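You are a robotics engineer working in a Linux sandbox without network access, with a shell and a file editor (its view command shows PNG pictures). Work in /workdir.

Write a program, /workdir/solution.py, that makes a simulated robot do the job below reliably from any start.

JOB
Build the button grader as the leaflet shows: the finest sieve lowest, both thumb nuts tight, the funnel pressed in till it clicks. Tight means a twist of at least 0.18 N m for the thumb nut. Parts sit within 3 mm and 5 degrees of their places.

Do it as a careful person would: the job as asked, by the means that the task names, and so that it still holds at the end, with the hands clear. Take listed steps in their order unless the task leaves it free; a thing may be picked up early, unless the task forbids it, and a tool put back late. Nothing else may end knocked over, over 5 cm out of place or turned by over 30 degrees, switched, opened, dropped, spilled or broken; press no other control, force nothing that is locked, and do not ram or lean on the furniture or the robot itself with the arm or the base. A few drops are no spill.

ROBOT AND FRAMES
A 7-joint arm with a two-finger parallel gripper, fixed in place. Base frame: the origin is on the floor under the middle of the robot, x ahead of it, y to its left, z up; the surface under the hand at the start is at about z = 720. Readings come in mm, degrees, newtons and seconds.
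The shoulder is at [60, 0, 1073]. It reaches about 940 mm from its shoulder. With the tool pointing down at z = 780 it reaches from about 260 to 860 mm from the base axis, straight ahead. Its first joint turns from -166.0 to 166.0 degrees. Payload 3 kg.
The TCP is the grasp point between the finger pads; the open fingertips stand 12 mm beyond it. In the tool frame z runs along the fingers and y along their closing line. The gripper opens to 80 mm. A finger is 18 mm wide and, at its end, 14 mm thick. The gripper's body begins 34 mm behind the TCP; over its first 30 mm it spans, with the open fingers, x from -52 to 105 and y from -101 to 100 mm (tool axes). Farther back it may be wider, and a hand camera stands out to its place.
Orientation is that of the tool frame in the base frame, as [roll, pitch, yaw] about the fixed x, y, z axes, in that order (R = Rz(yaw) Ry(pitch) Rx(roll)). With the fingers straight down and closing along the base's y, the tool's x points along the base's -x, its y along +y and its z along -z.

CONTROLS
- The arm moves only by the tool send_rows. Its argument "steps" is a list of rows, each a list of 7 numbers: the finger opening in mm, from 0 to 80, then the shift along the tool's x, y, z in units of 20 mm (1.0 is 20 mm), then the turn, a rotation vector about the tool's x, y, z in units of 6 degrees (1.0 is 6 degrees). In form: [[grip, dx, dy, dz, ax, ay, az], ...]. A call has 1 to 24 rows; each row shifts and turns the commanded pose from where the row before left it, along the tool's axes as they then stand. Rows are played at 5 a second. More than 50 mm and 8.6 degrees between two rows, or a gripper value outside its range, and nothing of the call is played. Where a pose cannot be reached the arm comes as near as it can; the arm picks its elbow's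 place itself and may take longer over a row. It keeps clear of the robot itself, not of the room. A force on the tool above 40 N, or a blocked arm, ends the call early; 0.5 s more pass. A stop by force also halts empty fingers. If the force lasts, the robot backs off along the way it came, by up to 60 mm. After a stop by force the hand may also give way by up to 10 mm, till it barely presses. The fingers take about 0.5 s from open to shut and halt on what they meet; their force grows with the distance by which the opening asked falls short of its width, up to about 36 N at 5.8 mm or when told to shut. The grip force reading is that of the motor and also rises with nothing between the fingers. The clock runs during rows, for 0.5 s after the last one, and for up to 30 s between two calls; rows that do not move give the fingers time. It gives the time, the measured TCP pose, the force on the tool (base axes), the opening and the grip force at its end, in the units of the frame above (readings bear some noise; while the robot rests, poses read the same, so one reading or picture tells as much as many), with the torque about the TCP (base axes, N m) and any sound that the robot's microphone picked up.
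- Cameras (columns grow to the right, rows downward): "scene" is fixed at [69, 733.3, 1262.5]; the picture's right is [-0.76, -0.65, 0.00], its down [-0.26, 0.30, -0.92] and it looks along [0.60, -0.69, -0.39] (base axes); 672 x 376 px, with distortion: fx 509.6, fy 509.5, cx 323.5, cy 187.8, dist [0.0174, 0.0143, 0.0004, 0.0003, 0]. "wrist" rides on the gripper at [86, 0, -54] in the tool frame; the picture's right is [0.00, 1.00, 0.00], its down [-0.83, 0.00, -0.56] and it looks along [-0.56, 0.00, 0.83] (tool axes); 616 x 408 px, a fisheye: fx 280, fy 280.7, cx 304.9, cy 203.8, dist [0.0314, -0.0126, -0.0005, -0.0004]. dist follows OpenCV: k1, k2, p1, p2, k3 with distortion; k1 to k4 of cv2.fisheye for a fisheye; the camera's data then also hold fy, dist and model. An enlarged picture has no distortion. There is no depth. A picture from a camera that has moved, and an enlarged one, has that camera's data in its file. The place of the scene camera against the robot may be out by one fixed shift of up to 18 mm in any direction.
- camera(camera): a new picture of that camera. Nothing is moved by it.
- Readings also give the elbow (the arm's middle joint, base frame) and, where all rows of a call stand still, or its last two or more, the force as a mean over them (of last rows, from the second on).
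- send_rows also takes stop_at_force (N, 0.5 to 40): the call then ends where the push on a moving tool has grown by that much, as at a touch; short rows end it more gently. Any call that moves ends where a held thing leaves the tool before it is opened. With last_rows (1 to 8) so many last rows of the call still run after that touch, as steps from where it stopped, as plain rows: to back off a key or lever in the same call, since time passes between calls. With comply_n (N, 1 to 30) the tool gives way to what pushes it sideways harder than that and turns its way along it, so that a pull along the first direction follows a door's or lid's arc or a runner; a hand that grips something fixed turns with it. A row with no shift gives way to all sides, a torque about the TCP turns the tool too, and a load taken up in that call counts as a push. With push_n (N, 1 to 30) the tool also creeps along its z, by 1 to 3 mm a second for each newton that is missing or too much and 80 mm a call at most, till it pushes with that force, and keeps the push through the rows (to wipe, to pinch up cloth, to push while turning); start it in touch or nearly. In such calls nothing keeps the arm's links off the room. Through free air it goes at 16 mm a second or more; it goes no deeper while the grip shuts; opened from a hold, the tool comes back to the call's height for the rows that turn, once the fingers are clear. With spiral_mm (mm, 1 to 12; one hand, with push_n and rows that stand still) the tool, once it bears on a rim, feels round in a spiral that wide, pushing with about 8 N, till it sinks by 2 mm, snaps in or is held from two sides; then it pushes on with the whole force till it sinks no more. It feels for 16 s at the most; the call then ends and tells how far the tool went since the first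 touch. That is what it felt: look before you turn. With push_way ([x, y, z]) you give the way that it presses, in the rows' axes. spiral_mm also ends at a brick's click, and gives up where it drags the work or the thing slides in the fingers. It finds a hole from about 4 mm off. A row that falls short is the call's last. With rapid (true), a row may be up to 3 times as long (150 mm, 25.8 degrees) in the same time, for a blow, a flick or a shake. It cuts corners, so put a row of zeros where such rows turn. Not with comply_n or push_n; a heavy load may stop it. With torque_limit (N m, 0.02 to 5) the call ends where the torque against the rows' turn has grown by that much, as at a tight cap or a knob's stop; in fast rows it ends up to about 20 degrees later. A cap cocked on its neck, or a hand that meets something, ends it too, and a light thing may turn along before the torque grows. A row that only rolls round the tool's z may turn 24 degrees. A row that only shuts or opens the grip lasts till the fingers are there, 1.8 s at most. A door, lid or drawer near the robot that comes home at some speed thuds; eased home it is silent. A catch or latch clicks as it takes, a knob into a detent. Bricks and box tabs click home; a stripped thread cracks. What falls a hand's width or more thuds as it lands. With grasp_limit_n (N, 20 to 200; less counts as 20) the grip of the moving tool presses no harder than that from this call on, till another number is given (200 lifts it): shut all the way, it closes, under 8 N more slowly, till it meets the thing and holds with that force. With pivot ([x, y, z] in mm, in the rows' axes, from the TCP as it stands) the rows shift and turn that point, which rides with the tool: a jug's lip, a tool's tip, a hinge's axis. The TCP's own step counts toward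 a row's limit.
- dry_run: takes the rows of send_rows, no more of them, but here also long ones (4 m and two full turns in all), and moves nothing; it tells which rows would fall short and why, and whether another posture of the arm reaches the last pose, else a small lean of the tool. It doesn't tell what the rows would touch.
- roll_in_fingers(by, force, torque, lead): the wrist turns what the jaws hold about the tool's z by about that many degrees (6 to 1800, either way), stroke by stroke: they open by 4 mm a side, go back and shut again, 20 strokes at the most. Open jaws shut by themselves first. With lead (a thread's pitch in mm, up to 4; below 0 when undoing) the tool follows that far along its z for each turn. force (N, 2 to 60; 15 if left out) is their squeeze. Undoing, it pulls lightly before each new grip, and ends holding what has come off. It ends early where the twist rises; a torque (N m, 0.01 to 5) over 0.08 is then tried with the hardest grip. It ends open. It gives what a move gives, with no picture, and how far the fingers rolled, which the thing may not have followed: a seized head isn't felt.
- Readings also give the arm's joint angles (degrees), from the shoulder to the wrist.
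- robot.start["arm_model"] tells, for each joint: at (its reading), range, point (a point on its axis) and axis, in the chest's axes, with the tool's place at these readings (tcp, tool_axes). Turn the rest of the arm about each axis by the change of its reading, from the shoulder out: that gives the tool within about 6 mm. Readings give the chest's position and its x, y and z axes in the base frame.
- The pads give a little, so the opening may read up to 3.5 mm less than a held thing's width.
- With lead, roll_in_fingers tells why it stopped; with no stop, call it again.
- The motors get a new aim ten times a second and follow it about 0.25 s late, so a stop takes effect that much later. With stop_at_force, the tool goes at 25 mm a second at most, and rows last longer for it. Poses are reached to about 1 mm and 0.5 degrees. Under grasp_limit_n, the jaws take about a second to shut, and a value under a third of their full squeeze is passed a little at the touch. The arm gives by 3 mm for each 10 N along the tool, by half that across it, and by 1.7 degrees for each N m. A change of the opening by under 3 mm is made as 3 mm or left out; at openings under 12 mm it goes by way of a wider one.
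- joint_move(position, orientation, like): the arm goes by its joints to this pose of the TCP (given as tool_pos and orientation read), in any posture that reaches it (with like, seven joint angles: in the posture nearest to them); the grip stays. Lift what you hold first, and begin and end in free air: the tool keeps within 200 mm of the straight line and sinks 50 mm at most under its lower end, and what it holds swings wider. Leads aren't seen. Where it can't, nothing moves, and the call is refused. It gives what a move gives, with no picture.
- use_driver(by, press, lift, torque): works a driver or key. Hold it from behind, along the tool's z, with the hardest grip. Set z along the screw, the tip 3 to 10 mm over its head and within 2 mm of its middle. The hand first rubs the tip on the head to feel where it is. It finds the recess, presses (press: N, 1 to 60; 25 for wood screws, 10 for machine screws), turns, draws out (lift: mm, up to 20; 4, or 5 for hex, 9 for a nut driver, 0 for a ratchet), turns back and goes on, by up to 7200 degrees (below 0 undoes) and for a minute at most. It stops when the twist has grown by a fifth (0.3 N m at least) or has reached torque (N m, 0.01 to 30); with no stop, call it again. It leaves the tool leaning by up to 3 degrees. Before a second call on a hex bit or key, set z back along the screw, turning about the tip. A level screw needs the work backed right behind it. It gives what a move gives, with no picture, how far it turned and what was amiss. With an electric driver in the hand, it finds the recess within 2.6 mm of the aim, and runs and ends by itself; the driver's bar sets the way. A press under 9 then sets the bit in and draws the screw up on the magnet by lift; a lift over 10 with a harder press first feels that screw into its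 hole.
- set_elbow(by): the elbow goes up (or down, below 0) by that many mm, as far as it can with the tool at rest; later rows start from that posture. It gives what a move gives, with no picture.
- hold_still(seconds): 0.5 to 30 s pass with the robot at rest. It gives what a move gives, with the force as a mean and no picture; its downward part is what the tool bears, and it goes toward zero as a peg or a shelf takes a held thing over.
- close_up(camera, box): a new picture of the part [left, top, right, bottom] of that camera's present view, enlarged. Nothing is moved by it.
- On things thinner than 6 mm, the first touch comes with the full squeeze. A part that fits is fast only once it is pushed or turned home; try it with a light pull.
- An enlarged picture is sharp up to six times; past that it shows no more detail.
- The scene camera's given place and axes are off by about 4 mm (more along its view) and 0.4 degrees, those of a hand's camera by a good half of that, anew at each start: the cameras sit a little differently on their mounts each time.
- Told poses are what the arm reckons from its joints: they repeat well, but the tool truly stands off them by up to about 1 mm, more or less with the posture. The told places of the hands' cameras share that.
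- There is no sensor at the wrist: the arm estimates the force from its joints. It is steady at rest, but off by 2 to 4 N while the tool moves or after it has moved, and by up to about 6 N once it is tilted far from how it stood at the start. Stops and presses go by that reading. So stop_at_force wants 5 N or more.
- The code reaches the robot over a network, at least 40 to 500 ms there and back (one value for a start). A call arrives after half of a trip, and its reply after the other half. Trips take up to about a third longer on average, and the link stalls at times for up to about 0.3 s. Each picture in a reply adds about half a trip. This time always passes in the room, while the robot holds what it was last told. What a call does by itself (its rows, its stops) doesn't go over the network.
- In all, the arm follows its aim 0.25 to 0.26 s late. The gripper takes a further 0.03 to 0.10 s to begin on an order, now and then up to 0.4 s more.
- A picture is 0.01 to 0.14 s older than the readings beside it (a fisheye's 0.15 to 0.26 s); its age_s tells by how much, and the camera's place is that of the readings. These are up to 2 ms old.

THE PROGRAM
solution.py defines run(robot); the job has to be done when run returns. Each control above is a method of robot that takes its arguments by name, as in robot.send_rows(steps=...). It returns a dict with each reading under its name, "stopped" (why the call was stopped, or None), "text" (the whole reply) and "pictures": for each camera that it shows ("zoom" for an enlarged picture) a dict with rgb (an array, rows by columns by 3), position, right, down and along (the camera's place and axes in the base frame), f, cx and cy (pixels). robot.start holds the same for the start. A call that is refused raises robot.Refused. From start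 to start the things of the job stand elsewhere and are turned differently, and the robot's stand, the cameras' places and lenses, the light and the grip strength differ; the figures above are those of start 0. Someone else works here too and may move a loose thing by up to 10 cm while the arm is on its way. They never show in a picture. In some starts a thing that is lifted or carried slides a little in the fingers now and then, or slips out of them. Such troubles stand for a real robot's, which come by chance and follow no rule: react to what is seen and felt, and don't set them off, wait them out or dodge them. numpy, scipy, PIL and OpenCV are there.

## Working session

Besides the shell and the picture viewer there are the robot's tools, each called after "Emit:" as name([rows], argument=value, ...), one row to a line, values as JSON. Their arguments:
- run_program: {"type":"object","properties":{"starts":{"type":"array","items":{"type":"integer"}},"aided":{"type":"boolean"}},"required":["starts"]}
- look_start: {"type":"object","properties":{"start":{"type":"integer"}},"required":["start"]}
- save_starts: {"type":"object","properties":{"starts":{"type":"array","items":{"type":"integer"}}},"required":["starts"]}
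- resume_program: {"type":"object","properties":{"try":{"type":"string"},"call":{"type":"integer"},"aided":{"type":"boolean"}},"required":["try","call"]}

Start 0 reads:
clock: 0.0
tool_pos: [412.8, -251.2, 1140.9]
orientation: [179.8, 0.0, 179.8]
ft_force: [0.0, 0.0, 0.0]
wrist_torque: [0.0, 0.0, 0.0]
gripper_width: 79.9
gripper_force: 0.0
joint angles: [-14.3, -23.8, -18.6, 131.6, -7.6, 71.3, -28.6]
elbow: [-1.1, -12.0, 1394.1]
chest position: [-0.2, 0.1, 1073.1]
chest axes: [[1.0, 0.0, 0.0], [0.0, 1.0, 0.0], [0.0, 0.0, 1.0]]
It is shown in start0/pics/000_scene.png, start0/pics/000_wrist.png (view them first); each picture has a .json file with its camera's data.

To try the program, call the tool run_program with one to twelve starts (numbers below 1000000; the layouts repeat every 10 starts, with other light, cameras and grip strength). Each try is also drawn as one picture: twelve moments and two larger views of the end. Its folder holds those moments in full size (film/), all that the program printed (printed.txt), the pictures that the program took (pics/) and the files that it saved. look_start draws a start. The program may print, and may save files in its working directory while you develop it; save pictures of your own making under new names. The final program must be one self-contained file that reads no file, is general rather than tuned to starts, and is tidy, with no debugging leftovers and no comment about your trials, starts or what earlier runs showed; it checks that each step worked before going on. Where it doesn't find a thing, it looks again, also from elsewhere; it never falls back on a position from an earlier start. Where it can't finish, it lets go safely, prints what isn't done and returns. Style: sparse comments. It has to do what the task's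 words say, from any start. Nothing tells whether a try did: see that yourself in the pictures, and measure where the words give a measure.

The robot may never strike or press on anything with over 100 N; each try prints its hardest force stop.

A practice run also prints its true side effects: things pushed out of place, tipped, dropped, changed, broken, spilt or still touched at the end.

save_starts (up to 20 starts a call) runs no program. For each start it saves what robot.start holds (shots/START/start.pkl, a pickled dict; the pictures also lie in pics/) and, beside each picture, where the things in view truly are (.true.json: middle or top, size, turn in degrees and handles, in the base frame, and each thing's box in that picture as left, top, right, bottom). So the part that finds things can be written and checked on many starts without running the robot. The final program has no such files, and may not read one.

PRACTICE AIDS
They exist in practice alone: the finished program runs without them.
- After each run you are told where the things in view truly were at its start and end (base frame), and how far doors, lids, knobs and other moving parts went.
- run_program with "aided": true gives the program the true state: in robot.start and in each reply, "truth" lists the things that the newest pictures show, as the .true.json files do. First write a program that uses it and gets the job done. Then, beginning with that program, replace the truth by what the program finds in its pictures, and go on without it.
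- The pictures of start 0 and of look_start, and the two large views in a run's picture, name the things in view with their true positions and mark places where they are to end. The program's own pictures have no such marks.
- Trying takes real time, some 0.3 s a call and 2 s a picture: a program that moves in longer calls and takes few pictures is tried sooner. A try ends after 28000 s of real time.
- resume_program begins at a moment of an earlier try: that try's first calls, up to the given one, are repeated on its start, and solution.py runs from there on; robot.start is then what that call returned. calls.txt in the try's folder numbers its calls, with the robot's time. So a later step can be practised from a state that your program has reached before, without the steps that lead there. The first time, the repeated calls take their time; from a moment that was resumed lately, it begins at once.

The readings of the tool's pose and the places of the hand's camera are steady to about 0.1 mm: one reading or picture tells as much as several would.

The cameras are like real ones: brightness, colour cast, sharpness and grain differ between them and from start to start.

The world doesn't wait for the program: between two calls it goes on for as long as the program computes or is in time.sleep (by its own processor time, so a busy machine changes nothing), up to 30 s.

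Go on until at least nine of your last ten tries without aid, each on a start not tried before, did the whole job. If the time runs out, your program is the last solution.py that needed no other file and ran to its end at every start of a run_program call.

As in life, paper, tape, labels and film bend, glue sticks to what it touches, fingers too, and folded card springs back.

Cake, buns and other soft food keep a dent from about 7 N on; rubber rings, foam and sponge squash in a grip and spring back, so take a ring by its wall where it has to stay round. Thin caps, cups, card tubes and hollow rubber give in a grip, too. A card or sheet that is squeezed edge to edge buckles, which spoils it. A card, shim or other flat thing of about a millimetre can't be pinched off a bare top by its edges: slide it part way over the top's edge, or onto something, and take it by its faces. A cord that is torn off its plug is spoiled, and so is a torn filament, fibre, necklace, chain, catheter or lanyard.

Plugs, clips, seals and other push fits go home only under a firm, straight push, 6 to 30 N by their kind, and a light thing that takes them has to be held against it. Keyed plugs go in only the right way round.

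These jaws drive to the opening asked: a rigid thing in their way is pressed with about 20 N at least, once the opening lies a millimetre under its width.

```bash
cd /workdir && ls -laR . | head -50 && cat start0/pics/*.json
```

```text
.:
total 16
drwxr-xr-x  4 agent agent 4096 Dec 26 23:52 .
drwxr-xr-x 22 root  root  4096 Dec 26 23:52 ..
drwxr-xr-x  2 agent agent 4096 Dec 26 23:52 pics
drwxr-xr-x  3 agent agent 4096 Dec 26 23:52 start0

./pics:
total 8
drwxr-xr-x 2 agent agent 4096 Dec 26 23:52 .
drwxr-xr-x 4 agent agent 4096 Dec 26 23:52 ..

./start0:
total 12
drwxr-xr-x 3 agent agent 4096 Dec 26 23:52 .
drwxr-xr-x 4 agent agent 4096 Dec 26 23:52 ..
drwxr-xr-x 2 agent agent 4096 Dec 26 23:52 pics

./start0/pics:
total 708
drwxr-xr-x 2 agent agent   4096 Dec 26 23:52 .
drwxr-xr-x 3 agent agent   4096 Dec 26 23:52 ..
-rw-r--r-- 1 agent agent    273 Jan  1  1970 000_scene.json
-rw-r--r-- 1 agent agent 331649 Jan  1  1970 000_scene.png
-rw-r--r-- 1 agent agent    272 Jan  1  1970 000_wrist.json
-rw-r--r-- 1 agent agent 372950 Jan  1  1970 000_wrist.png
{"position": [69.0, 733.3, 1262.5], "right": [-0.7561, -0.6545, 0.0], "down": [-0.2584, 0.2985, -0.9188], "along": [0.6013, -0.6946, -0.3948], "f": 509.6, "cx": 323.5, "cy": 187.8, "fy": 509.5, "dist": [0.0174, 0.0143, 0.0004, 0.0003, 0], "model": "radial", "age_s": 0.097}{"position": [327.3, -251.6, 1195.4], "right": [0.0043, 1.0, 0.0016], "down": [0.8262, -0.0045, 0.5633], "along": [0.5632, -0.0012, -0.8262], "f": 280.0, "cx": 304.9, "cy": 203.8, "fy": 280.7, "dist": [0.0314, -0.0126, -0.0005, -0.0004], "model": "fisheye", "age_s": 0.19}
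```

View /workdir/start0/pics/000_scene.png

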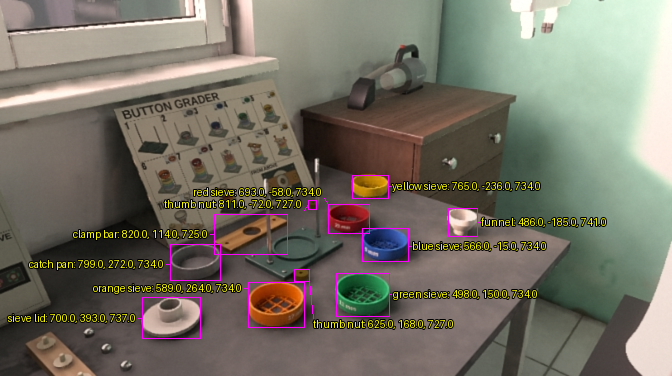

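View /workdir/start0/pics/000_wrist.png

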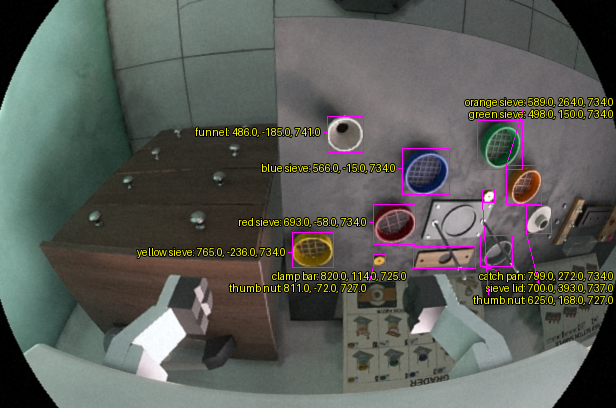

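Emit:
save_starts(starts=[0,1,2,3,4,5,6,7,8,9])

```text
shots/0: start.pkl, pics/000_scene.true.json, pics/000_wrist.true.json
shots/1: start.pkl, pics/000_scene.true.json, pics/000_wrist.true.json
shots/2: start.pkl, pics/000_scene.true.json, pics/000_wrist.true.json
shots/3: start.pkl, pics/000_scene.true.json, pics/000_wrist.true.json
shots/4: start.pkl, pics/000_scene.true.json, pics/000_wrist.true.json
shots/5: start.pkl, pics/000_scene.true.json, pics/000_wrist.true.json
shots/6: start.pkl, pics/000_scene.true.json, pics/000_wrist.true.json
shots/7: start.pkl, pics/000_scene.true.json, pics/000_wrist.true.json
shots/8: start.pkl, pics/000_scene.true.json, pics/000_wrist.true.json
shots/9: start.pkl, pics/000_scene.true.json, pics/000_wrist.true.json
```

```bash
cd /workdir && nproc && free -g && python3 -c "import cv2, scipy, numpy, sys; print(cv2.__version__, scipy.__version__, numpy.__version__, sys.version)"; pip list 2>/dev/null | head -50
```

```text
2
               total        used        free      shared  buff/cache   available
Mem:               3           0           3           0           0           3
Swap:              0           0           0
4.12.0 1.16.1 2.3.5 3.13.15 (main, Aug  5 2026, 12:25:43) [GCC 15.3.0]
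```

```bash
cd /workdir && ls -R shots/0 && cat shots/0/pics/000_scene.true.json && echo && cat shots/0/pics/000_wrist.true.json && python3 -c "
import pickle
d=pickle.load(open('shots/0/start.pkl','rb'))
for k,v in d.items():
    if k=='pictures':
        for c,p in v.items():
            print(c,{kk:(vv if kk!='rgb' else vv.shape) for kk,vv in p.items()})
    else: print(k,v)
"
```

```text
shots/0:
pics
start.pkl

shots/0/pics:
000_scene.json
000_scene.png
000_scene.true.json
000_wrist.json
000_wrist.png
000_wrist.true.json
{"time_s": 0.0, "things": [{"name": "catch pan", "centre": [799.0, 272.0, 734.0], "size": [90.0, 90.0, 28.0], "yaw": -90.0, "tilt": 0, "foot_top_z": [720.0, 748.0], "box": [170, 244, 220, 280]}, {"name": "blue sieve", "centre": [566.0, -15.0, 734.0], "size": [90.0, 90.0, 28.0], "yaw": 178.0, "tilt": 0, "foot_top_z": [720.0, 748.0], "box": [362, 228, 408, 261]}, {"name": "green sieve", "centre": [498.0, 150.0, 734.0], "size": [90.0, 90.0, 28.0], "yaw": -178.0, "tilt": 0, "foot_top_z": [720.0, 748.0], "box": [336, 273, 389, 316]}, {"name": "yellow sieve", "centre": [765.0, -236.0, 734.0], "size": [90.0, 90.0, 28.0], "yaw": 99.0, "tilt": 0, "foot_top_z": [720.0, 748.0], "box": [352, 175, 388, 198]}, {"name": "orange sieve", "centre": [589.0, 264.0, 734.0], "size": [90.0, 90.0, 28.0], "yaw": -88.0, "tilt": 0, "foot_top_z": [720.0, 748.0], "box": [248, 282, 304, 327]}, {"name": "red sieve", "centre": [693.0, -58.0, 734.0], "size": [90.0, 90.0, 28.0], "yaw": -159.0, "tilt": 0, "foot_top_z": [720.0, 748.0], "box": [328, 204, 369, 233]}, {"name": "sieve lid", "centre": [700.0, 393.0, 737.0], "size": [90.0, 90.0, 34.0], "yaw": 105.0, "tilt": 0, "foot_top_z": [720.0, 754.0], "box": [142, 297, 200, 338]}, {"name": "clamp bar", "centre": [820.0, 114.0, 725.0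], "size": [164.0, 54.0, 10.0], "yaw": -89.0, "tilt": 0, "foot_top_z": [720.0, 730.0], "box": [214, 214, 287, 254]}, {"name": "thumb nut", "centre": [811.0, -72.0, 727.0], "size": [27.0, 26.0, 14.0], "yaw": -84.0, "tilt": 0, "foot_top_z": [720.0, 734.0], "box": [308, 200, 316, 209]}, {"name": "thumb nut", "centre": [625.0, 168.0, 727.0], "size": [27.0, 26.0, 14.0], "yaw": 87.0, "tilt": 0, "foot_top_z": [720.0, 734.0], "box": [294, 269, 309, 281]}, {"name": "funnel", "centre": [486.0, -185.0, 741.0], "size": [58.0, 58.0, 43.0], "yaw": 29.0, "tilt": 0, "foot_top_z": [720.0, 763.0], "box": [448, 208, 477, 236]}]}
{"time_s": 0.0, "things": [{"name": "catch pan", "centre": [799.0, 272.0, 734.0], "size": [90.0, 90.0, 28.0], "yaw": -90.0, "tilt": 0, "foot_top_z": [720.0, 748.0], "box": [480, 235, 512, 266]}, {"name": "blue sieve", "centre": [566.0, -15.0, 734.0], "size": [90.0, 90.0, 28.0], "yaw": 178.0, "tilt": 0, "foot_top_z": [720.0, 748.0], "box": [402, 148, 449, 194]}, {"name": "green sieve", "centre": [498.0, 150.0, 734.0], "size": [90.0, 90.0, 28.0], "yaw": -178.0, "tilt": 0, "foot_top_z": [720.0, 748.0], "box": [477, 120, 522, 169]}, {"name": "yellow sieve", "centre": [765.0, -236.0, 734.0], "size": [90.0, 90.0, 28.0], "yaw": 99.0, "tilt": 0, "foot_top_z": [720.0, 748.0], "box": [292, 232, 333, 267]}, {"name": "orange sieve", "centre": [589.0, 264.0, 734.0], "size": [90.0, 90.0, 28.0], "yaw": -88.0, "tilt": 0, "foot_top_z": [720.0, 748.0], "box": [506, 165, 541, 204]}, {"name": "red sieve", "centre": [693.0, -58.0, 734.0], "size": [90.0, 90.0, 28.0], "yaw": -159.0, "tilt": 0, "foot_top_z": [720.0, 748.0], "box": [373, 204, 415, 244]}, {"name": "sieve lid", "centre": [700.0, 393.0, 737.0], "size": [90.0, 90.0, 34.0], "yaw": 105.0, "tilt": 0, "foot_top_z": [720.0, 754.0],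 "box": [526, 205, 551, 233]}, {"name": "clamp bar", "centre": [820.0, 114.0, 725.0], "size": [164.0, 54.0, 10.0], "yaw": -89.0, "tilt": 0, "foot_top_z": [720.0, 730.0], "box": [413, 246, 475, 268]}, {"name": "thumb nut", "centre": [811.0, -72.0, 727.0], "size": [27.0, 26.0, 14.0], "yaw": -84.0, "tilt": 0, "foot_top_z": [720.0, 734.0], "box": [373, 254, 385, 265]}, {"name": "thumb nut", "centre": [625.0, 168.0, 727.0], "size": [27.0, 26.0, 14.0], "yaw": 87.0, "tilt": 0, "foot_top_z": [720.0, 734.0], "box": [482, 189, 494, 202]}, {"name": "funnel", "centre": [486.0, -185.0, 741.0], "size": [58.0, 58.0, 43.0], "yaw": 29.0, "tilt": 0, "foot_top_z": [720.0, 763.0], "box": [327, 116, 363, 152]}]}stopped None
text clock: 0.0
tool_pos: [412.8, -251.2, 1140.9]
orientation: [179.8, 0.0, 179.8]
ft_force: [0.0, 0.0, 0.0]
wrist_torque: [0.0, 0.0, 0.0]
gripper_width: 79.9
gripper_force: 0.0
joint angles: [-14.3, -23.8, -18.6, 131.6, -7.6, 71.3, -28.6]
elbow: [-1.1, -12.0, 1394.1]
chest position: [-0.2, 0.1, 1073.1]
chest axes: [[1.0, 0.0, 0.0], [0.0, 1.0, 0.0], [0.0, 0.0, 1.0]]
clock 0.0
tool_pos [412.8, -251.2, 1140.9]
orientation [179.8, 0.0, 179.8]
ft_force [0.0, 0.0, 0.0]
wrist_torque [0.0, 0.0, 0.0]
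gripper_width 79.9
gripper_force 0.0
joint angles [-14.3, -23.8, -18.6, 131.6, -7.6, 71.3, -28.6]
elbow [-1.1, -12.0, 1394.1]
chest position [-0.2, 0.1, 1073.1]
chest axes [[1.0, 0.0, 0.0], [0.0, 1.0, 0.0], [0.0, 0.0, 1.0]]
scene {'position': array([  69. ,  733.3, 1262.5]), 'right': array([-0.7561, -0.6545,  0.    ]), 'down': array([-0.2584,  0.2985, -0.9188]), 'along': array([ 0.6013, -0.6946, -0.3948]), 'f': 509.6, 'cx': 323.5, 'cy': 187.8, 'fy': 509.5, 'dist': array([0.0174, 0.0143, 0.0004, 0.0003, 0.    ]), 'model': 'radial', 'age_s': 0.097, 'rgb': (376, 672, 3)}
wrist {'position': array([ 327.3, -251.6, 1195.4]), 'right': array([0.0043, 1.    , 0.0016]), 'down': array([ 0.8262, -0.0045,  0.5633]), 'along': array([ 0.5632, -0.0012, -0.8262]), 'f': 280.0, 'cx': 304.9, 'cy': 203.8, 'fy': 280.7, 'dist': array([ 0.0314, -0.0126, -0.0005, -0.0004]), 'model': 'fisheye', 'age_s': 0.19, 'rgb': (408, 616, 3)}
arm_model {'at': [-14.25, -23.82, -18.56, 131.59, -7.63, 71.34, -28.61], 'range': [[-164.0, 164.0], [-99.0, 99.0], [-164.0, 164.0], [6.0, 174.0], [-164.0, 164.0], [-33.0, 179.0], [-209.0, 119.0]], 'point': [[60.0, 0.0, 0.0], [60.0, 0.0, 0.0], [-63.7, 31.4, 289.1], [-0.8, -11.6, 320.7], [335.5, -209.3, 274.9], [335.5, -209.3, 274.9], [412.6, -251.5, 167.8]], 'axis': [[0.0, 0.0, 1.0], [0.2462, 0.9692, 0.0], [-0.3914, 0.0994, 0.9148], [0.5155, 0.8472, 0.1285], [0.8299, -0.4564, -0.3209], [0.4826, 0.8758, 0.0027], [0.0005, 0.0029, -1.0]], 'slides': [False, False, False, False, False, False, False], 'tcp': [412.7, -251.2, 67.8], 'tool_axes': [[-1.0, 0.0043, -0.0005], [0.0043, 1.0, 0.0029], [0.0005, 0.0029, -1.0]]}
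```

```bash
cd /workdir && cat > solution.py <<'EOF'
import pickle
def run(robot):
    r = robot.close_up(camera="scene", box=[105, 75, 325, 255])
    print({k: v for k, v in r["pictures"]["zoom"].items() if k != "rgb"}, r["pictures"]["zoom"]["rgb"].shape)
    robot.close_up(camera="scene", box=[110, 80, 220, 170])
    robot.close_up(camera="scene", box=[190, 80, 300, 170])
    robot.close_up(camera="scene", box=[130, 160, 240, 250])
    robot.close_up(camera="scene", box=[210, 140, 320, 230])
    robot.close_up(camera="scene", box=[230, 150, 360, 290])
    robot.close_up(camera="scene", box=[130, 230, 320, 345])
    print(r["text"])
    print([x for x in dir(robot) if not x.startswith("_")])
EOF
python3 - <<'EOF'
import cv2, numpy as np
ims=[cv2.imread(f'/workdir/shots/{i}/pics/000_scene.png') for i in range(10)]
print([i.shape for i in ims])
rows=[np.hstack(ims[i:i+2]) for i in range(0,10,2)]
cv2.imwrite('/workdir/pics/all_scene.png',np.vstack(rows))
ims=[cv2.imread(f'/workdir/shots/{i}/pics/000_wrist.png') for i in range(10)]
rows=[np.hstack(ims[i:i+2]) for i in range(0,10,2)]
cv2.imwrite('/workdir/pics/all_wrist.png',np.vstack(rows))
EOF
```

```text
[(376, 672, 3), (376, 672, 3), (376, 672, 3), (376, 672, 3), (376, 672, 3), (376, 672, 3), (376, 672, 3), (376, 672, 3), (376, 672, 3), (376, 672, 3)]
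```

Emit:
run_program(starts=[0], aided=true)

```text
start 0: the program ran to its end; ended at 3 s after 7 calls; force stops 0; side effects: none; picture: runs/002_start0/film.png
truly, at the start (base frame, mm): catch pan middle [799.0, 272.0, 734.0], turned -90.0 degrees; blue sieve middle [566.0, -15.0, 734.0], turned 178.0 degrees; green sieve middle [498.0, 150.0, 734.0], turned -178.0 degrees; yellow sieve middle [765.0, -236.0, 734.0], turned 99.0 degrees; orange sieve middle [589.0, 264.0, 734.0], turned -88.0 degrees; red sieve middle [693.0, -58.0, 734.0], turned -159.0 degrees; sieve lid middle [700.0, 393.0, 737.0], turned 105.0 degrees; clamp bar middle [820.0, 114.0, 725.0], turned -89.0 degrees; thumb nut middle [811.0, -72.0, 727.0], turned -84.0 degrees; thumb nut middle [625.0, 168.0, 727.0], turned 87.0 degrees; funnel middle [486.0, -185.0, 741.0], turned 29.0 degrees
truly, at the end (base frame, mm): catch pan middle [799.0, 272.0, 734.0], turned -90.0 degrees; blue sieve middle [566.0, -15.0, 734.0], turned 178.0 degrees; green sieve middle [498.0, 150.0, 734.0], turned -178.0 degrees; yellow sieve middle [765.0, -236.0, 734.0], turned 99.0 degrees; orange sieve middle [589.0, 264.0, 734.0], turned -88.0 degrees; red sieve middle [693.0, -58.0, 734.0], turned -159.0 degrees; sieve lid middle [700.0, 393.0, 737.0], turned 105.0 degrees; clamp bar middle [820.0, 114.0, 725.0], turned -89.0 degrees; thumb nut middle [811.0, -72.0, 727.0], turned -84.0 degrees; thumb nut middle [625.0, 168.0, 727.0], turned 87.0 degrees; funnel middle [486.0, -185.0, 741.0], turned 29.0 degrees
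{'position': array([  69. ,  733.3, 1262.5]), 'right': array([-0.7561, -0.6545,  0.    ]), 'down': array([-0.2584,  0.2985, -0.9188]), 'along': array([ 0.6013, -0.6946, -0.3948]), 'f': 1069.2, 'cx': 562.8, 'cy': 236.5, 'age_s': 0.057} (378, 672, 3)
2.10 times; it has an f, cx and cy of its own
['Refused', 'start']
```

View /workdir/pics/all_scene.png

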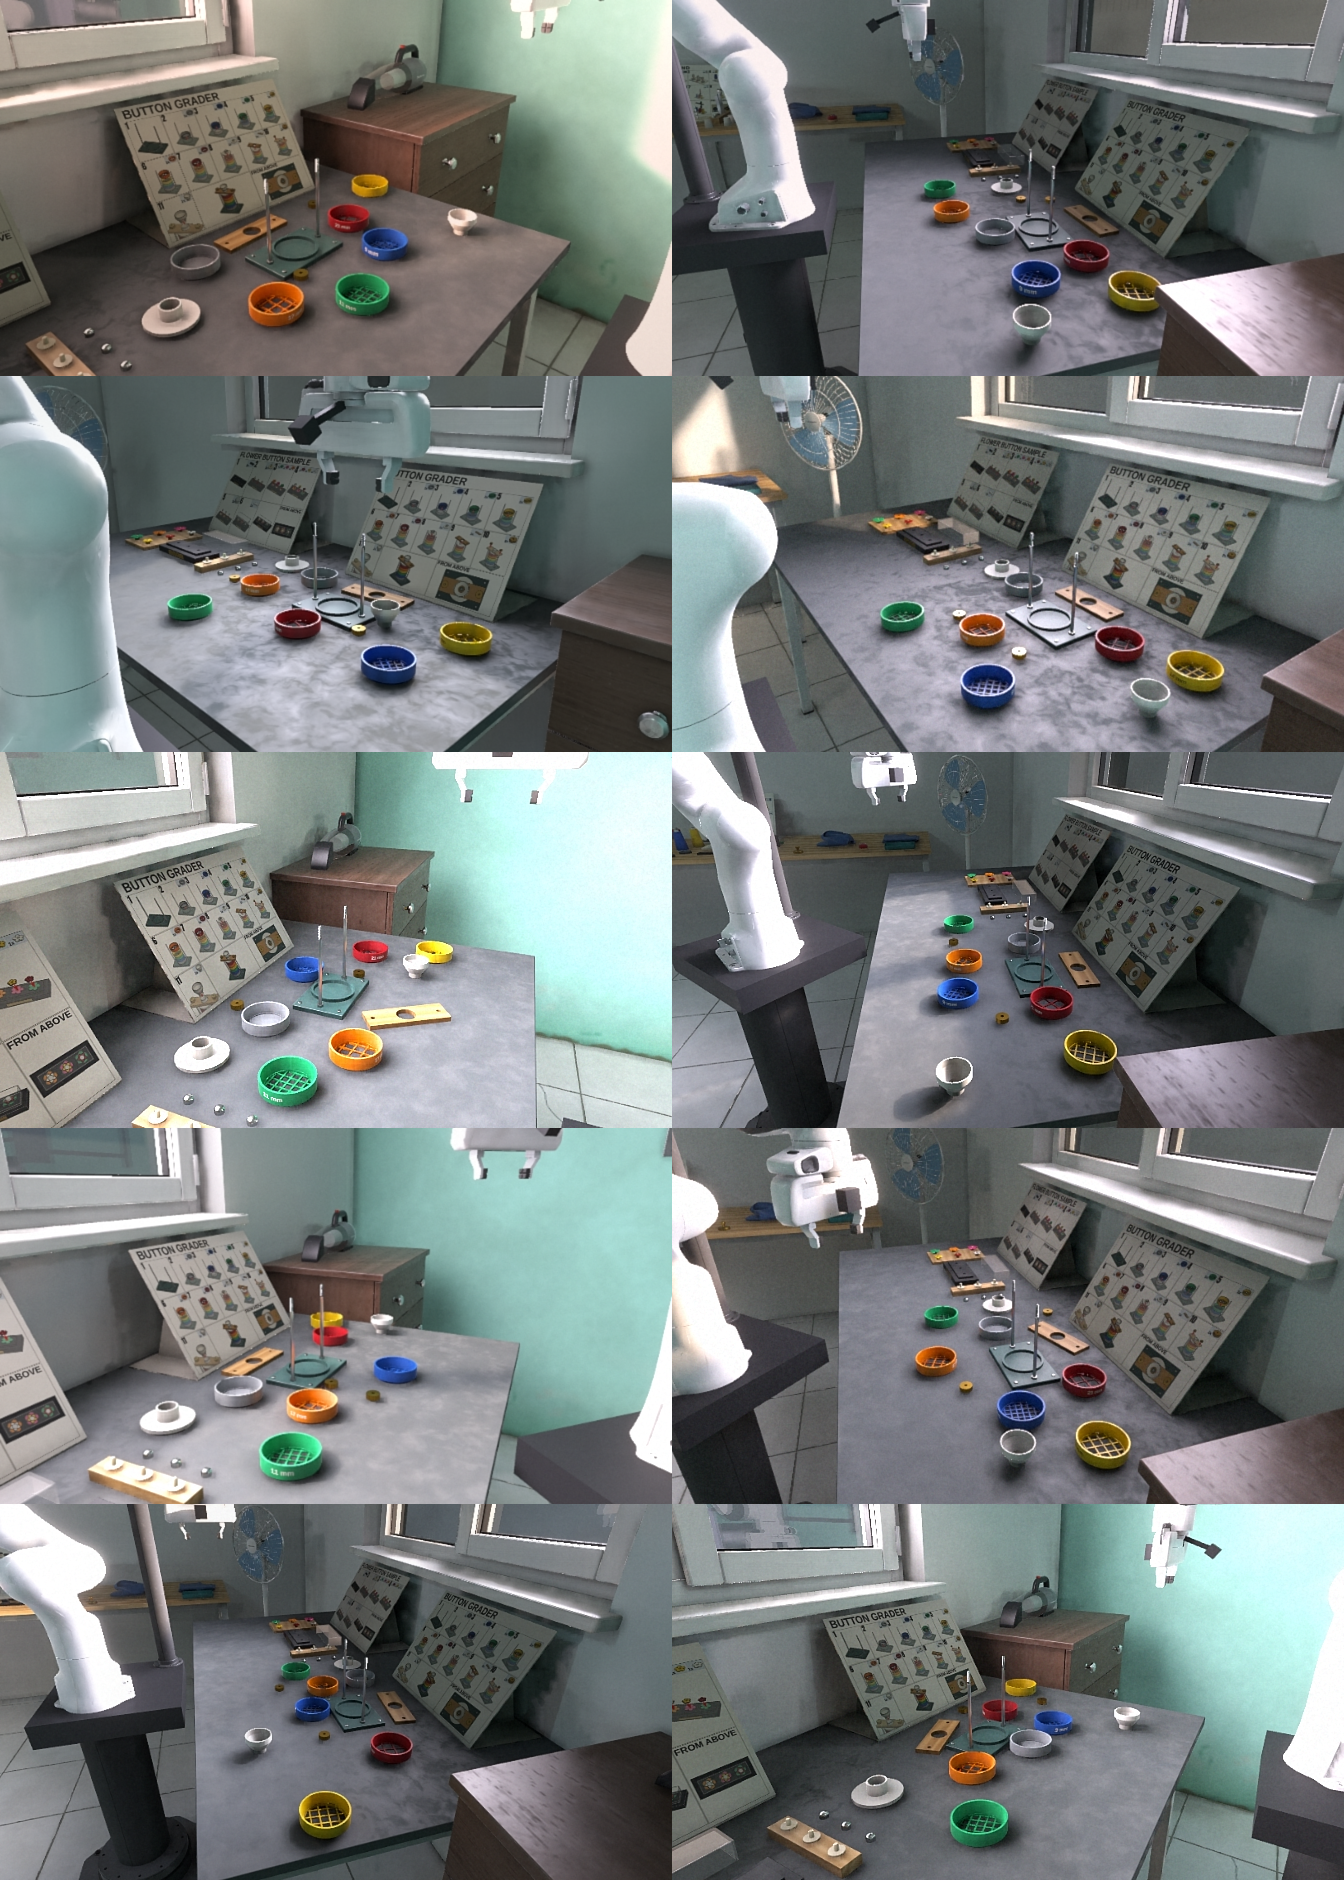

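```bash
cd /workdir && ls -R runs/002_start0 && cat runs/002_start0/calls.txt
```

```text
runs/002_start0:
calls.txt
film
film.png
pics
printed.txt
solution.py

runs/002_start0/film:
00_0s.png
01_0s.png
02_0s.png
03_0s.png
04_0s.png
05_0s.png
06_3s.png
07_3s.png
08_3s.png
09_3s.png
10_3s.png
11_3s.png

runs/002_start0/pics:
000_scene.json
000_scene.png
000_wrist.json
000_wrist.png
001_zoom.json
001_zoom.png
002_zoom.json
002_zoom.png
003_zoom.json
003_zoom.png
004_zoom.json
004_zoom.png
005_zoom.json
005_zoom.png
006_zoom.json
006_zoom.png
007_zoom.json
007_zoom.png
1 0.2 s close_up
2 0.6 s close_up
3 1.1 s close_up
4 1.6 s close_up
5 2.0 s close_up
6 2.4 s close_up
7 2.9 s close_up
```

View /workdir/runs/002_start0/film.png

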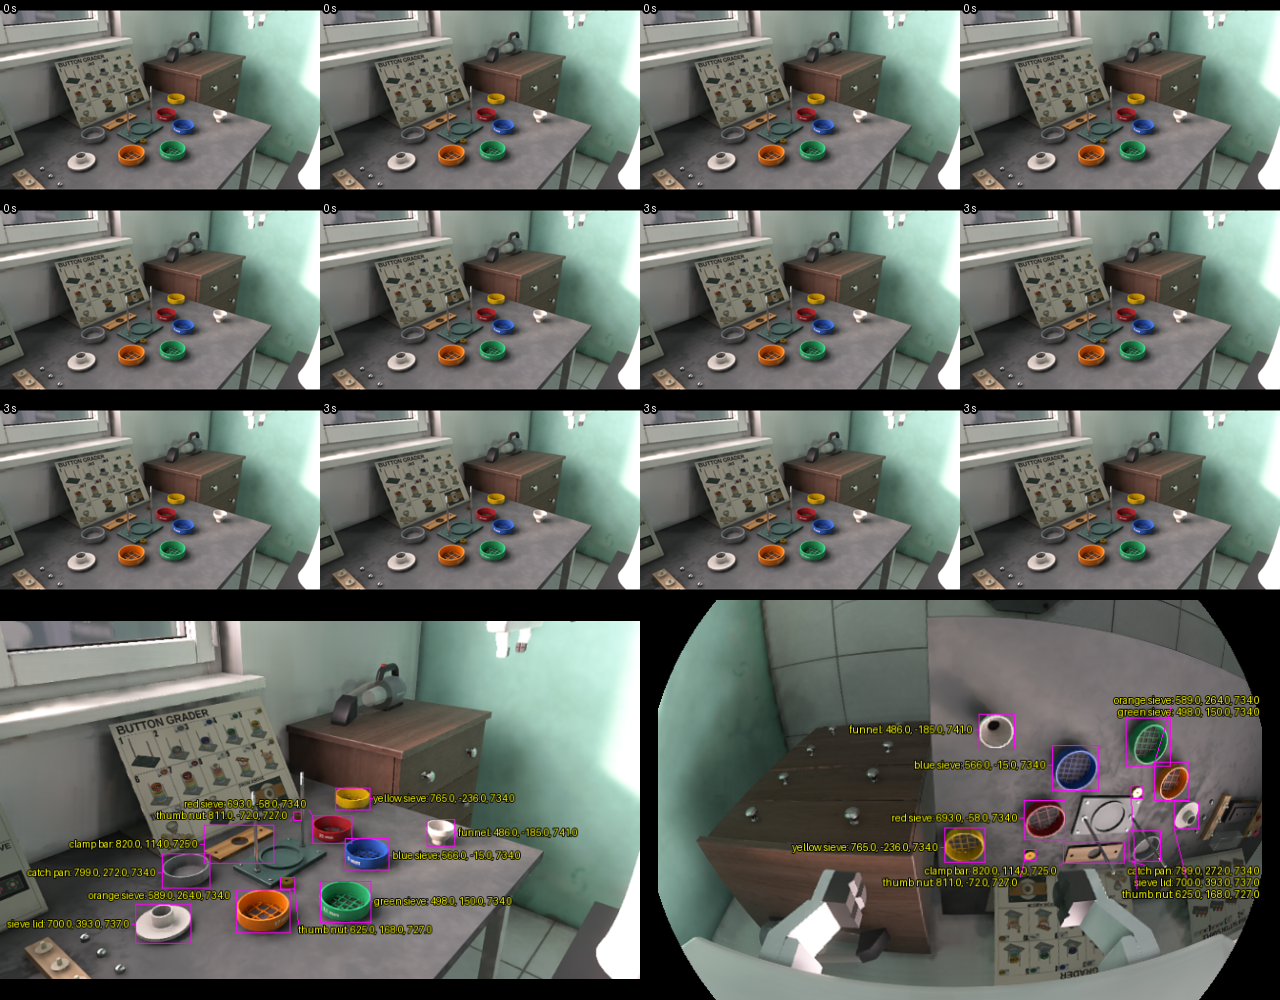

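View /workdir/runs/002_start0/pics/001_zoom.png

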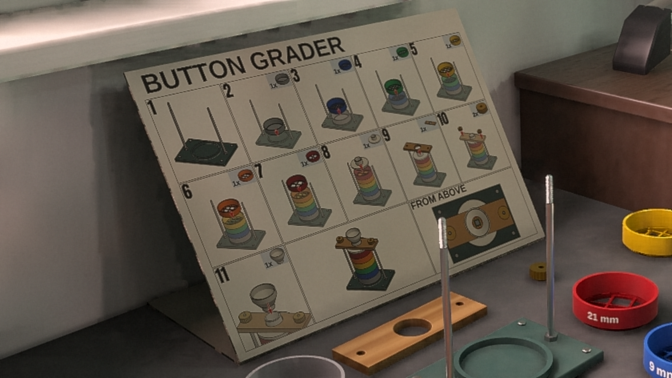

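```bash
cd /workdir && python3 - <<'EOF'
import cv2, numpy as np
ims=[cv2.imread(f'/workdir/runs/002_start0/pics/00{i}_zoom.png') for i in range(2,8)]
print([i.shape for i in ims])
rows=[np.hstack(ims[i:i+2]) for i in range(0,6,2)]
cv2.imwrite('/workdir/pics/z.png',np.vstack(rows))
EOF
```

```text
[(378, 672, 3), (378, 672, 3), (378, 672, 3), (378, 672, 3), (378, 672, 3), (378, 672, 3)]
```

View /workdir/pics/z.png

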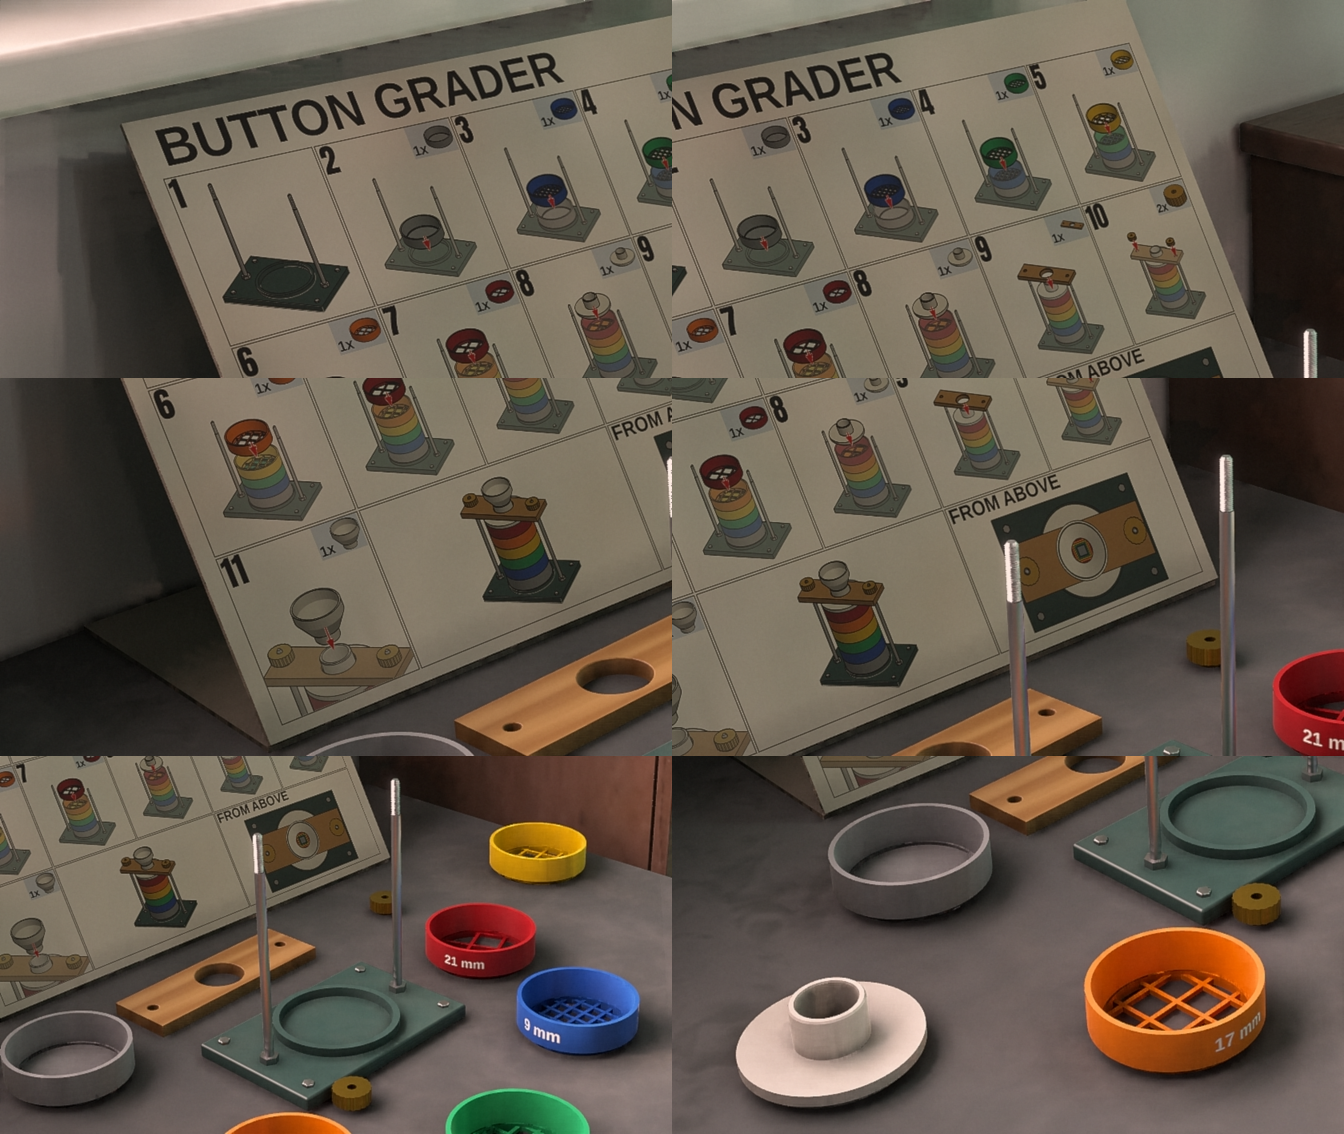

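```bash
cd /workdir && python3 - <<'EOF'
import json,pickle,numpy as np
for s in range(10):
    d=pickle.load(open(f'shots/{s}/start.pkl','rb'))
    th={}
    for c in ('scene','wrist'):
        for t in json.load(open(f'shots/{s}/pics/000_{c}.true.json'))['things']:
            th[(t['name'],tuple(t['centre']))]=t
    print('START',s,d['tool_pos'],d['orientation'],d['joint angles'],'chest',d['chest position'],'scene',d['pictures']['scene']['position'], 'wf',d['pictures']['wrist']['f'])
    print('   ','; '.join(f"{k[0]} {k[1][0]:.0f},{k[1][1]:.0f},{k[1][2]:.0f} y{t['yaw']:.0f} r{np.hypot(*k[1][:2]):.0f}" for k,t in sorted(th.items())))
    print('   ',set((k[0],tuple(t['size'])) for k,t in th.items() if 'sieve' not in k[0] or 'lid' in k[0]))
EOF
```

```text
START 0 [412.8, -251.2, 1140.9] [179.8, 0.0, 179.8] [-14.3, -23.8, -18.6, 131.6, -7.6, 71.3, -28.6] chest [-0.2, 0.1, 1073.1] scene [  69.   733.3 1262.5] wf 280.0
    blue sieve 566,-15,734 y178 r566; catch pan 799,272,734 y-90 r844; clamp bar 820,114,725 y-89 r828; funnel 486,-185,741 y29 r520; green sieve 498,150,734 y-178 r520; orange sieve 589,264,734 y-88 r645; red sieve 693,-58,734 y-159 r695; sieve lid 700,393,737 y105 r803; thumb nut 625,168,727 y87 r647; thumb nut 811,-72,727 y-84 r814; yellow sieve 765,-236,734 y99 r801
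    {('sieve lid', (90.0, 90.0, 34.0)), ('clamp bar', (164.0, 54.0, 10.0)), ('funnel', (58.0, 58.0, 43.0)), ('catch pan', (90.0, 90.0, 28.0)), ('thumb nut', (27.0, 26.0, 14.0))}
START 1 [411.2, 32.1, 1111.2] [180.0, -0.1, -179.9] [3.3, -36.9, 1.7, 147.3, 1.1, 69.7, 4.2] chest [0.0, -0.0, 1073.1] scene [  305.  -1055.3  1173.1] wf 280.0
    blue sieve 559,-445,734 y-40 r714; button centre 610,145,725 y-90 r627; catch pan 540,-238,734 y-58 r590; clamp bar 788,-223,725 y95 r819; funnel 500,-578,741 y-78 r764; green sieve 461,73,734 y-127 r467; orange sieve 465,-97,734 y-98 r475; red sieve 687,-396,734 y-93 r793; sieve lid 655,42,737 y-106 r656; thumb nut 666,-55,727 y5 r668; thumb nut 742,-82,727 y-66 r747; yellow sieve 712,-529,734 y73 r887
    {('sieve lid', (90.0, 90.0, 34.0)), ('clamp bar', (164.0, 54.0, 10.0)), ('funnel', (58.0, 58.0, 43.0)), ('catch pan', (90.0, 90.0, 28.0)), ('thumb nut', (27.0, 26.0, 14.0)), ('button centre', (15.0, 15.0, 10.0))}
START 2 [428.4, -80.5, 1049.0] [-180.0, 0.0, 180.0] [-11.3, -28.8, -1.0, 150.8, -0.5, 58.1, -11.9] chest [0.0, 0.2, 1073.1] scene [ -87.1 -533.8 1157.1] wf 280.0
    blue sieve 524,-73,734 y53 r529; catch pan 743,315,734 y-84 r807; clamp bar 768,154,725 y-85 r783; funnel 668,51,741 y2 r670; green sieve 422,373,734 y116 r563; orange sieve 610,378,734 y-64 r718; red sieve 525,152,734 y-105 r547; sieve lid 775,453,737 y-104 r898; thumb nut 596,57,727 y-74 r599; thumb nut 605,474,727 y134 r769; yellow sieve 698,-112,734 y-130 r707
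    {('sieve lid', (90.0, 90.0, 34.0)), ('clamp bar', (164.0, 54.0, 10.0)), ('funnel', (58.0, 58.0, 43.0)), ('catch pan', (90.0, 90.0, 28.0)), ('thumb nut', (27.0, 26.0, 14.0))}
START 3 [300.1, 382.0, 1141.2] [179.9, 0.1, -180.0] [56.5, -19.3, 1.2, 128.9, 0.4, 70.4, 57.5] chest [-0.2, -0.1, 1072.9] scene [  86.  -591.5 1254.8] wf 280.0
    blue sieve 463,-9,734 y47 r463; catch pan 750,273,734 y-90 r798; clamp bar 824,130,725 y-89 r834; funnel 645,-191,741 y-85 r673; green sieve 445,291,734 y96 r532; orange sieve 553,150,734 y-90 r573; red sieve 741,-40,734 y119 r742; sieve lid 762,383,737 y88 r853; thumb nut 552,239,727 y32 r602; thumb nut 569,47,727 y73 r571; yellow sieve 782,-174,734 y-91 r801
    {('sieve lid', (90.0, 90.0, 34.0)), ('clamp bar', (164.0, 54.0, 10.0)), ('funnel', (58.0, 58.0, 43.0)), ('catch pan', (90.0, 90.0, 28.0)), ('thumb nut', (27.0, 26.0, 14.0))}
START 4 [327.0, 358.3, 1146.3] [180.0, 0.0, -180.0] [52.0, -20.1, 1.1, 128.8, 0.4, 71.3, 53.0] chest [0.1, 0.1, 1073.2] scene [-422.1  323.8 1202.5] wf 280.0
    blue sieve 458,745,734 y4 r875; catch pan 230,718,734 y179 r754; clamp bar 362,478,725 y125 r600; funnel 558,504,741 y-170 r752; green sieve 88,597,734 y-93 r603; orange sieve 206,528,734 y-5 r567; red sieve 622,636,734 y-48 r890; sieve lid 97,764,737 y28 r770; thumb nut 263,804,727 y-142 r846; thumb nut 501,624,727 y121 r800; yellow sieve 682,484,734 y-121 r836
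    {('sieve lid', (90.0, 90.0, 34.0)), ('clamp bar', (164.0, 54.0, 10.0)), ('funnel', (58.0, 58.0, 43.0)), ('catch pan', (90.0, 90.0, 28.0)), ('thumb nut', (27.0, 26.0, 14.0))}
START 5 [136.9, 389.3, 1097.3] [180.0, 0.0, -180.0] [77.5, -27.8, 1.2, 142.6, 0.6, 65.2, 78.2] chest [-0.1, -0.0, 1073.0] scene [1061.1 -421.6 1226.4] wf 280.0
    blue sieve 570,143,734 y15 r588; catch pan 560,443,734 y30 r714; clamp bar 737,412,725 y-48 r844; funnel 733,-62,741 y122 r736; green sieve 324,446,734 y-104 r551; orange sieve 487,269,734 y8 r556; red sieve 758,227,734 y-20 r791; sieve lid 528,589,737 y-133 r791; thumb nut 383,350,727 y-128 r519; thumb nut 696,131,727 y21 r708; yellow sieve 884,129,734 y-73 r893
    {('sieve lid', (90.0, 90.0, 34.0)), ('clamp bar', (164.0, 54.0, 10.0)), ('funnel', (58.0, 58.0, 43.0)), ('catch pan', (90.0, 90.0, 28.0)), ('thumb nut', (27.0, 26.0, 14.0))}
START 6 [355.0, 132.5, 1134.6] [180.0, -0.1, 180.0] [28.7, -43.4, -3.6, 148.0, -2.5, 75.4, 26.8] chest [0.0, 0.1, 1072.9] scene [-347.3  714.  1131.9] wf 280.0
    blue sieve 478,259,734 y125 r544; catch pan 484,589,734 y-42 r762; clamp bar 646,527,725 y-47 r834; funnel 757,152,741 y-160 r772; green sieve 241,556,734 y-122 r606; orange sieve 380,477,734 y-142 r610; red sieve 735,310,734 y48 r798; sieve lid 429,720,737 y60 r838; thumb nut 393,351,727 y32 r527; thumb nut 470,406,727 y77 r621; yellow sieve 866,272,734 y120 r908
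    {('sieve lid', (90.0, 90.0, 34.0)), ('clamp bar', (164.0, 54.0, 10.0)), ('funnel', (58.0, 58.0, 43.0)), ('catch pan', (90.0, 90.0, 28.0)), ('thumb nut', (27.0, 26.0, 14.0))}
START 7 [351.4, 137.4, 1047.8] [-179.9, 0.1, -179.9] [24.4, -40.5, 0.9, 159.2, 0.6, 61.2, 24.7] chest [-0.1, -0.1, 1072.9] scene [ 950.4 -403.  1265.5] wf 280.0
    blue sieve 695,193,734 y-56 r721; catch pan 503,466,734 y-38 r686; clamp bar 654,510,725 y-25 r829; funnel 736,87,741 y-133 r741; green sieve 341,456,734 y-144 r569; orange sieve 455,264,734 y108 r526; red sieve 772,343,734 y47 r845; sieve lid 439,604,737 y-38 r747; thumb nut 560,217,727 y-15 r601; thumb nut 582,627,727 y-72 r855; yellow sieve 854,175,734 y-48 r872
    {('sieve lid', (90.0, 90.0, 34.0)), ('clamp bar', (164.0, 54.0, 10.0)), ('funnel', (58.0, 58.0, 43.0)), ('catch pan', (90.0, 90.0, 28.0)), ('thumb nut', (27.0, 26.0, 14.0))}
START 8 [-203.8, 333.7, 1127.8] [-180.0, 0.0, -180.0] [68.2, -39.1, 49.3, 132.9, 29.4, 76.9, 103.1] chest [-0.0, 0.1, 1073.0] scene [1116.9  307.  1238.9] wf 280.0
    blue sieve 265,542,734 y-21 r603; catch pan 119,734,734 y9 r744; clamp bar 298,764,725 y-8 r820; funnel 389,384,741 y105 r547; green sieve 8,559,734 y-76 r559; orange sieve 138,609,734 y1 r624; red sieve 483,662,734 y-9 r819; sieve lid -9,741,737 y-96 r741; thumb nut 100,487,727 y16 r497; thumb nut 384,538,727 y-177 r661; yellow sieve 633,462,734 y-98 r784
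    {('sieve lid', (90.0, 90.0, 34.0)), ('clamp bar', (164.0, 54.0, 10.0)), ('funnel', (58.0, 58.0, 43.0)), ('catch pan', (90.0, 90.0, 28.0)), ('thumb nut', (27.0, 26.0, 14.0))}
START 9 [426.6, -168.4, 1058.6] [179.9, 0.0, 179.9] [-13.0, -24.8, -11.1, 145.7, -5.3, 58.9, -20.3] chest [-0.1, 0.2, 1072.8] scene [ 198.4  961.5 1165.2] wf 280.0
    blue sieve 596,72,734 y-128 r600; catch pan 590,201,734 y-85 r623; clamp bar 799,256,725 y111 r839; funnel 448,-23,741 y-66 r449; green sieve 529,489,734 y20 r720; orange sieve 638,353,734 y12 r729; red sieve 747,72,734 y131 r750; sieve lid 738,505,737 y-79 r894; thumb nut 693,-63,727 y-53 r696; thumb nut 843,103,727 y95 r849; yellow sieve 790,-117,734 y-76 r799
    {('sieve lid', (90.0, 90.0, 34.0)), ('clamp bar', (164.0, 54.0, 10.0)), ('funnel', (58.0, 58.0, 43.0)), ('catch pan', (90.0, 90.0, 28.0)), ('thumb nut', (27.0, 26.0, 14.0))}
```

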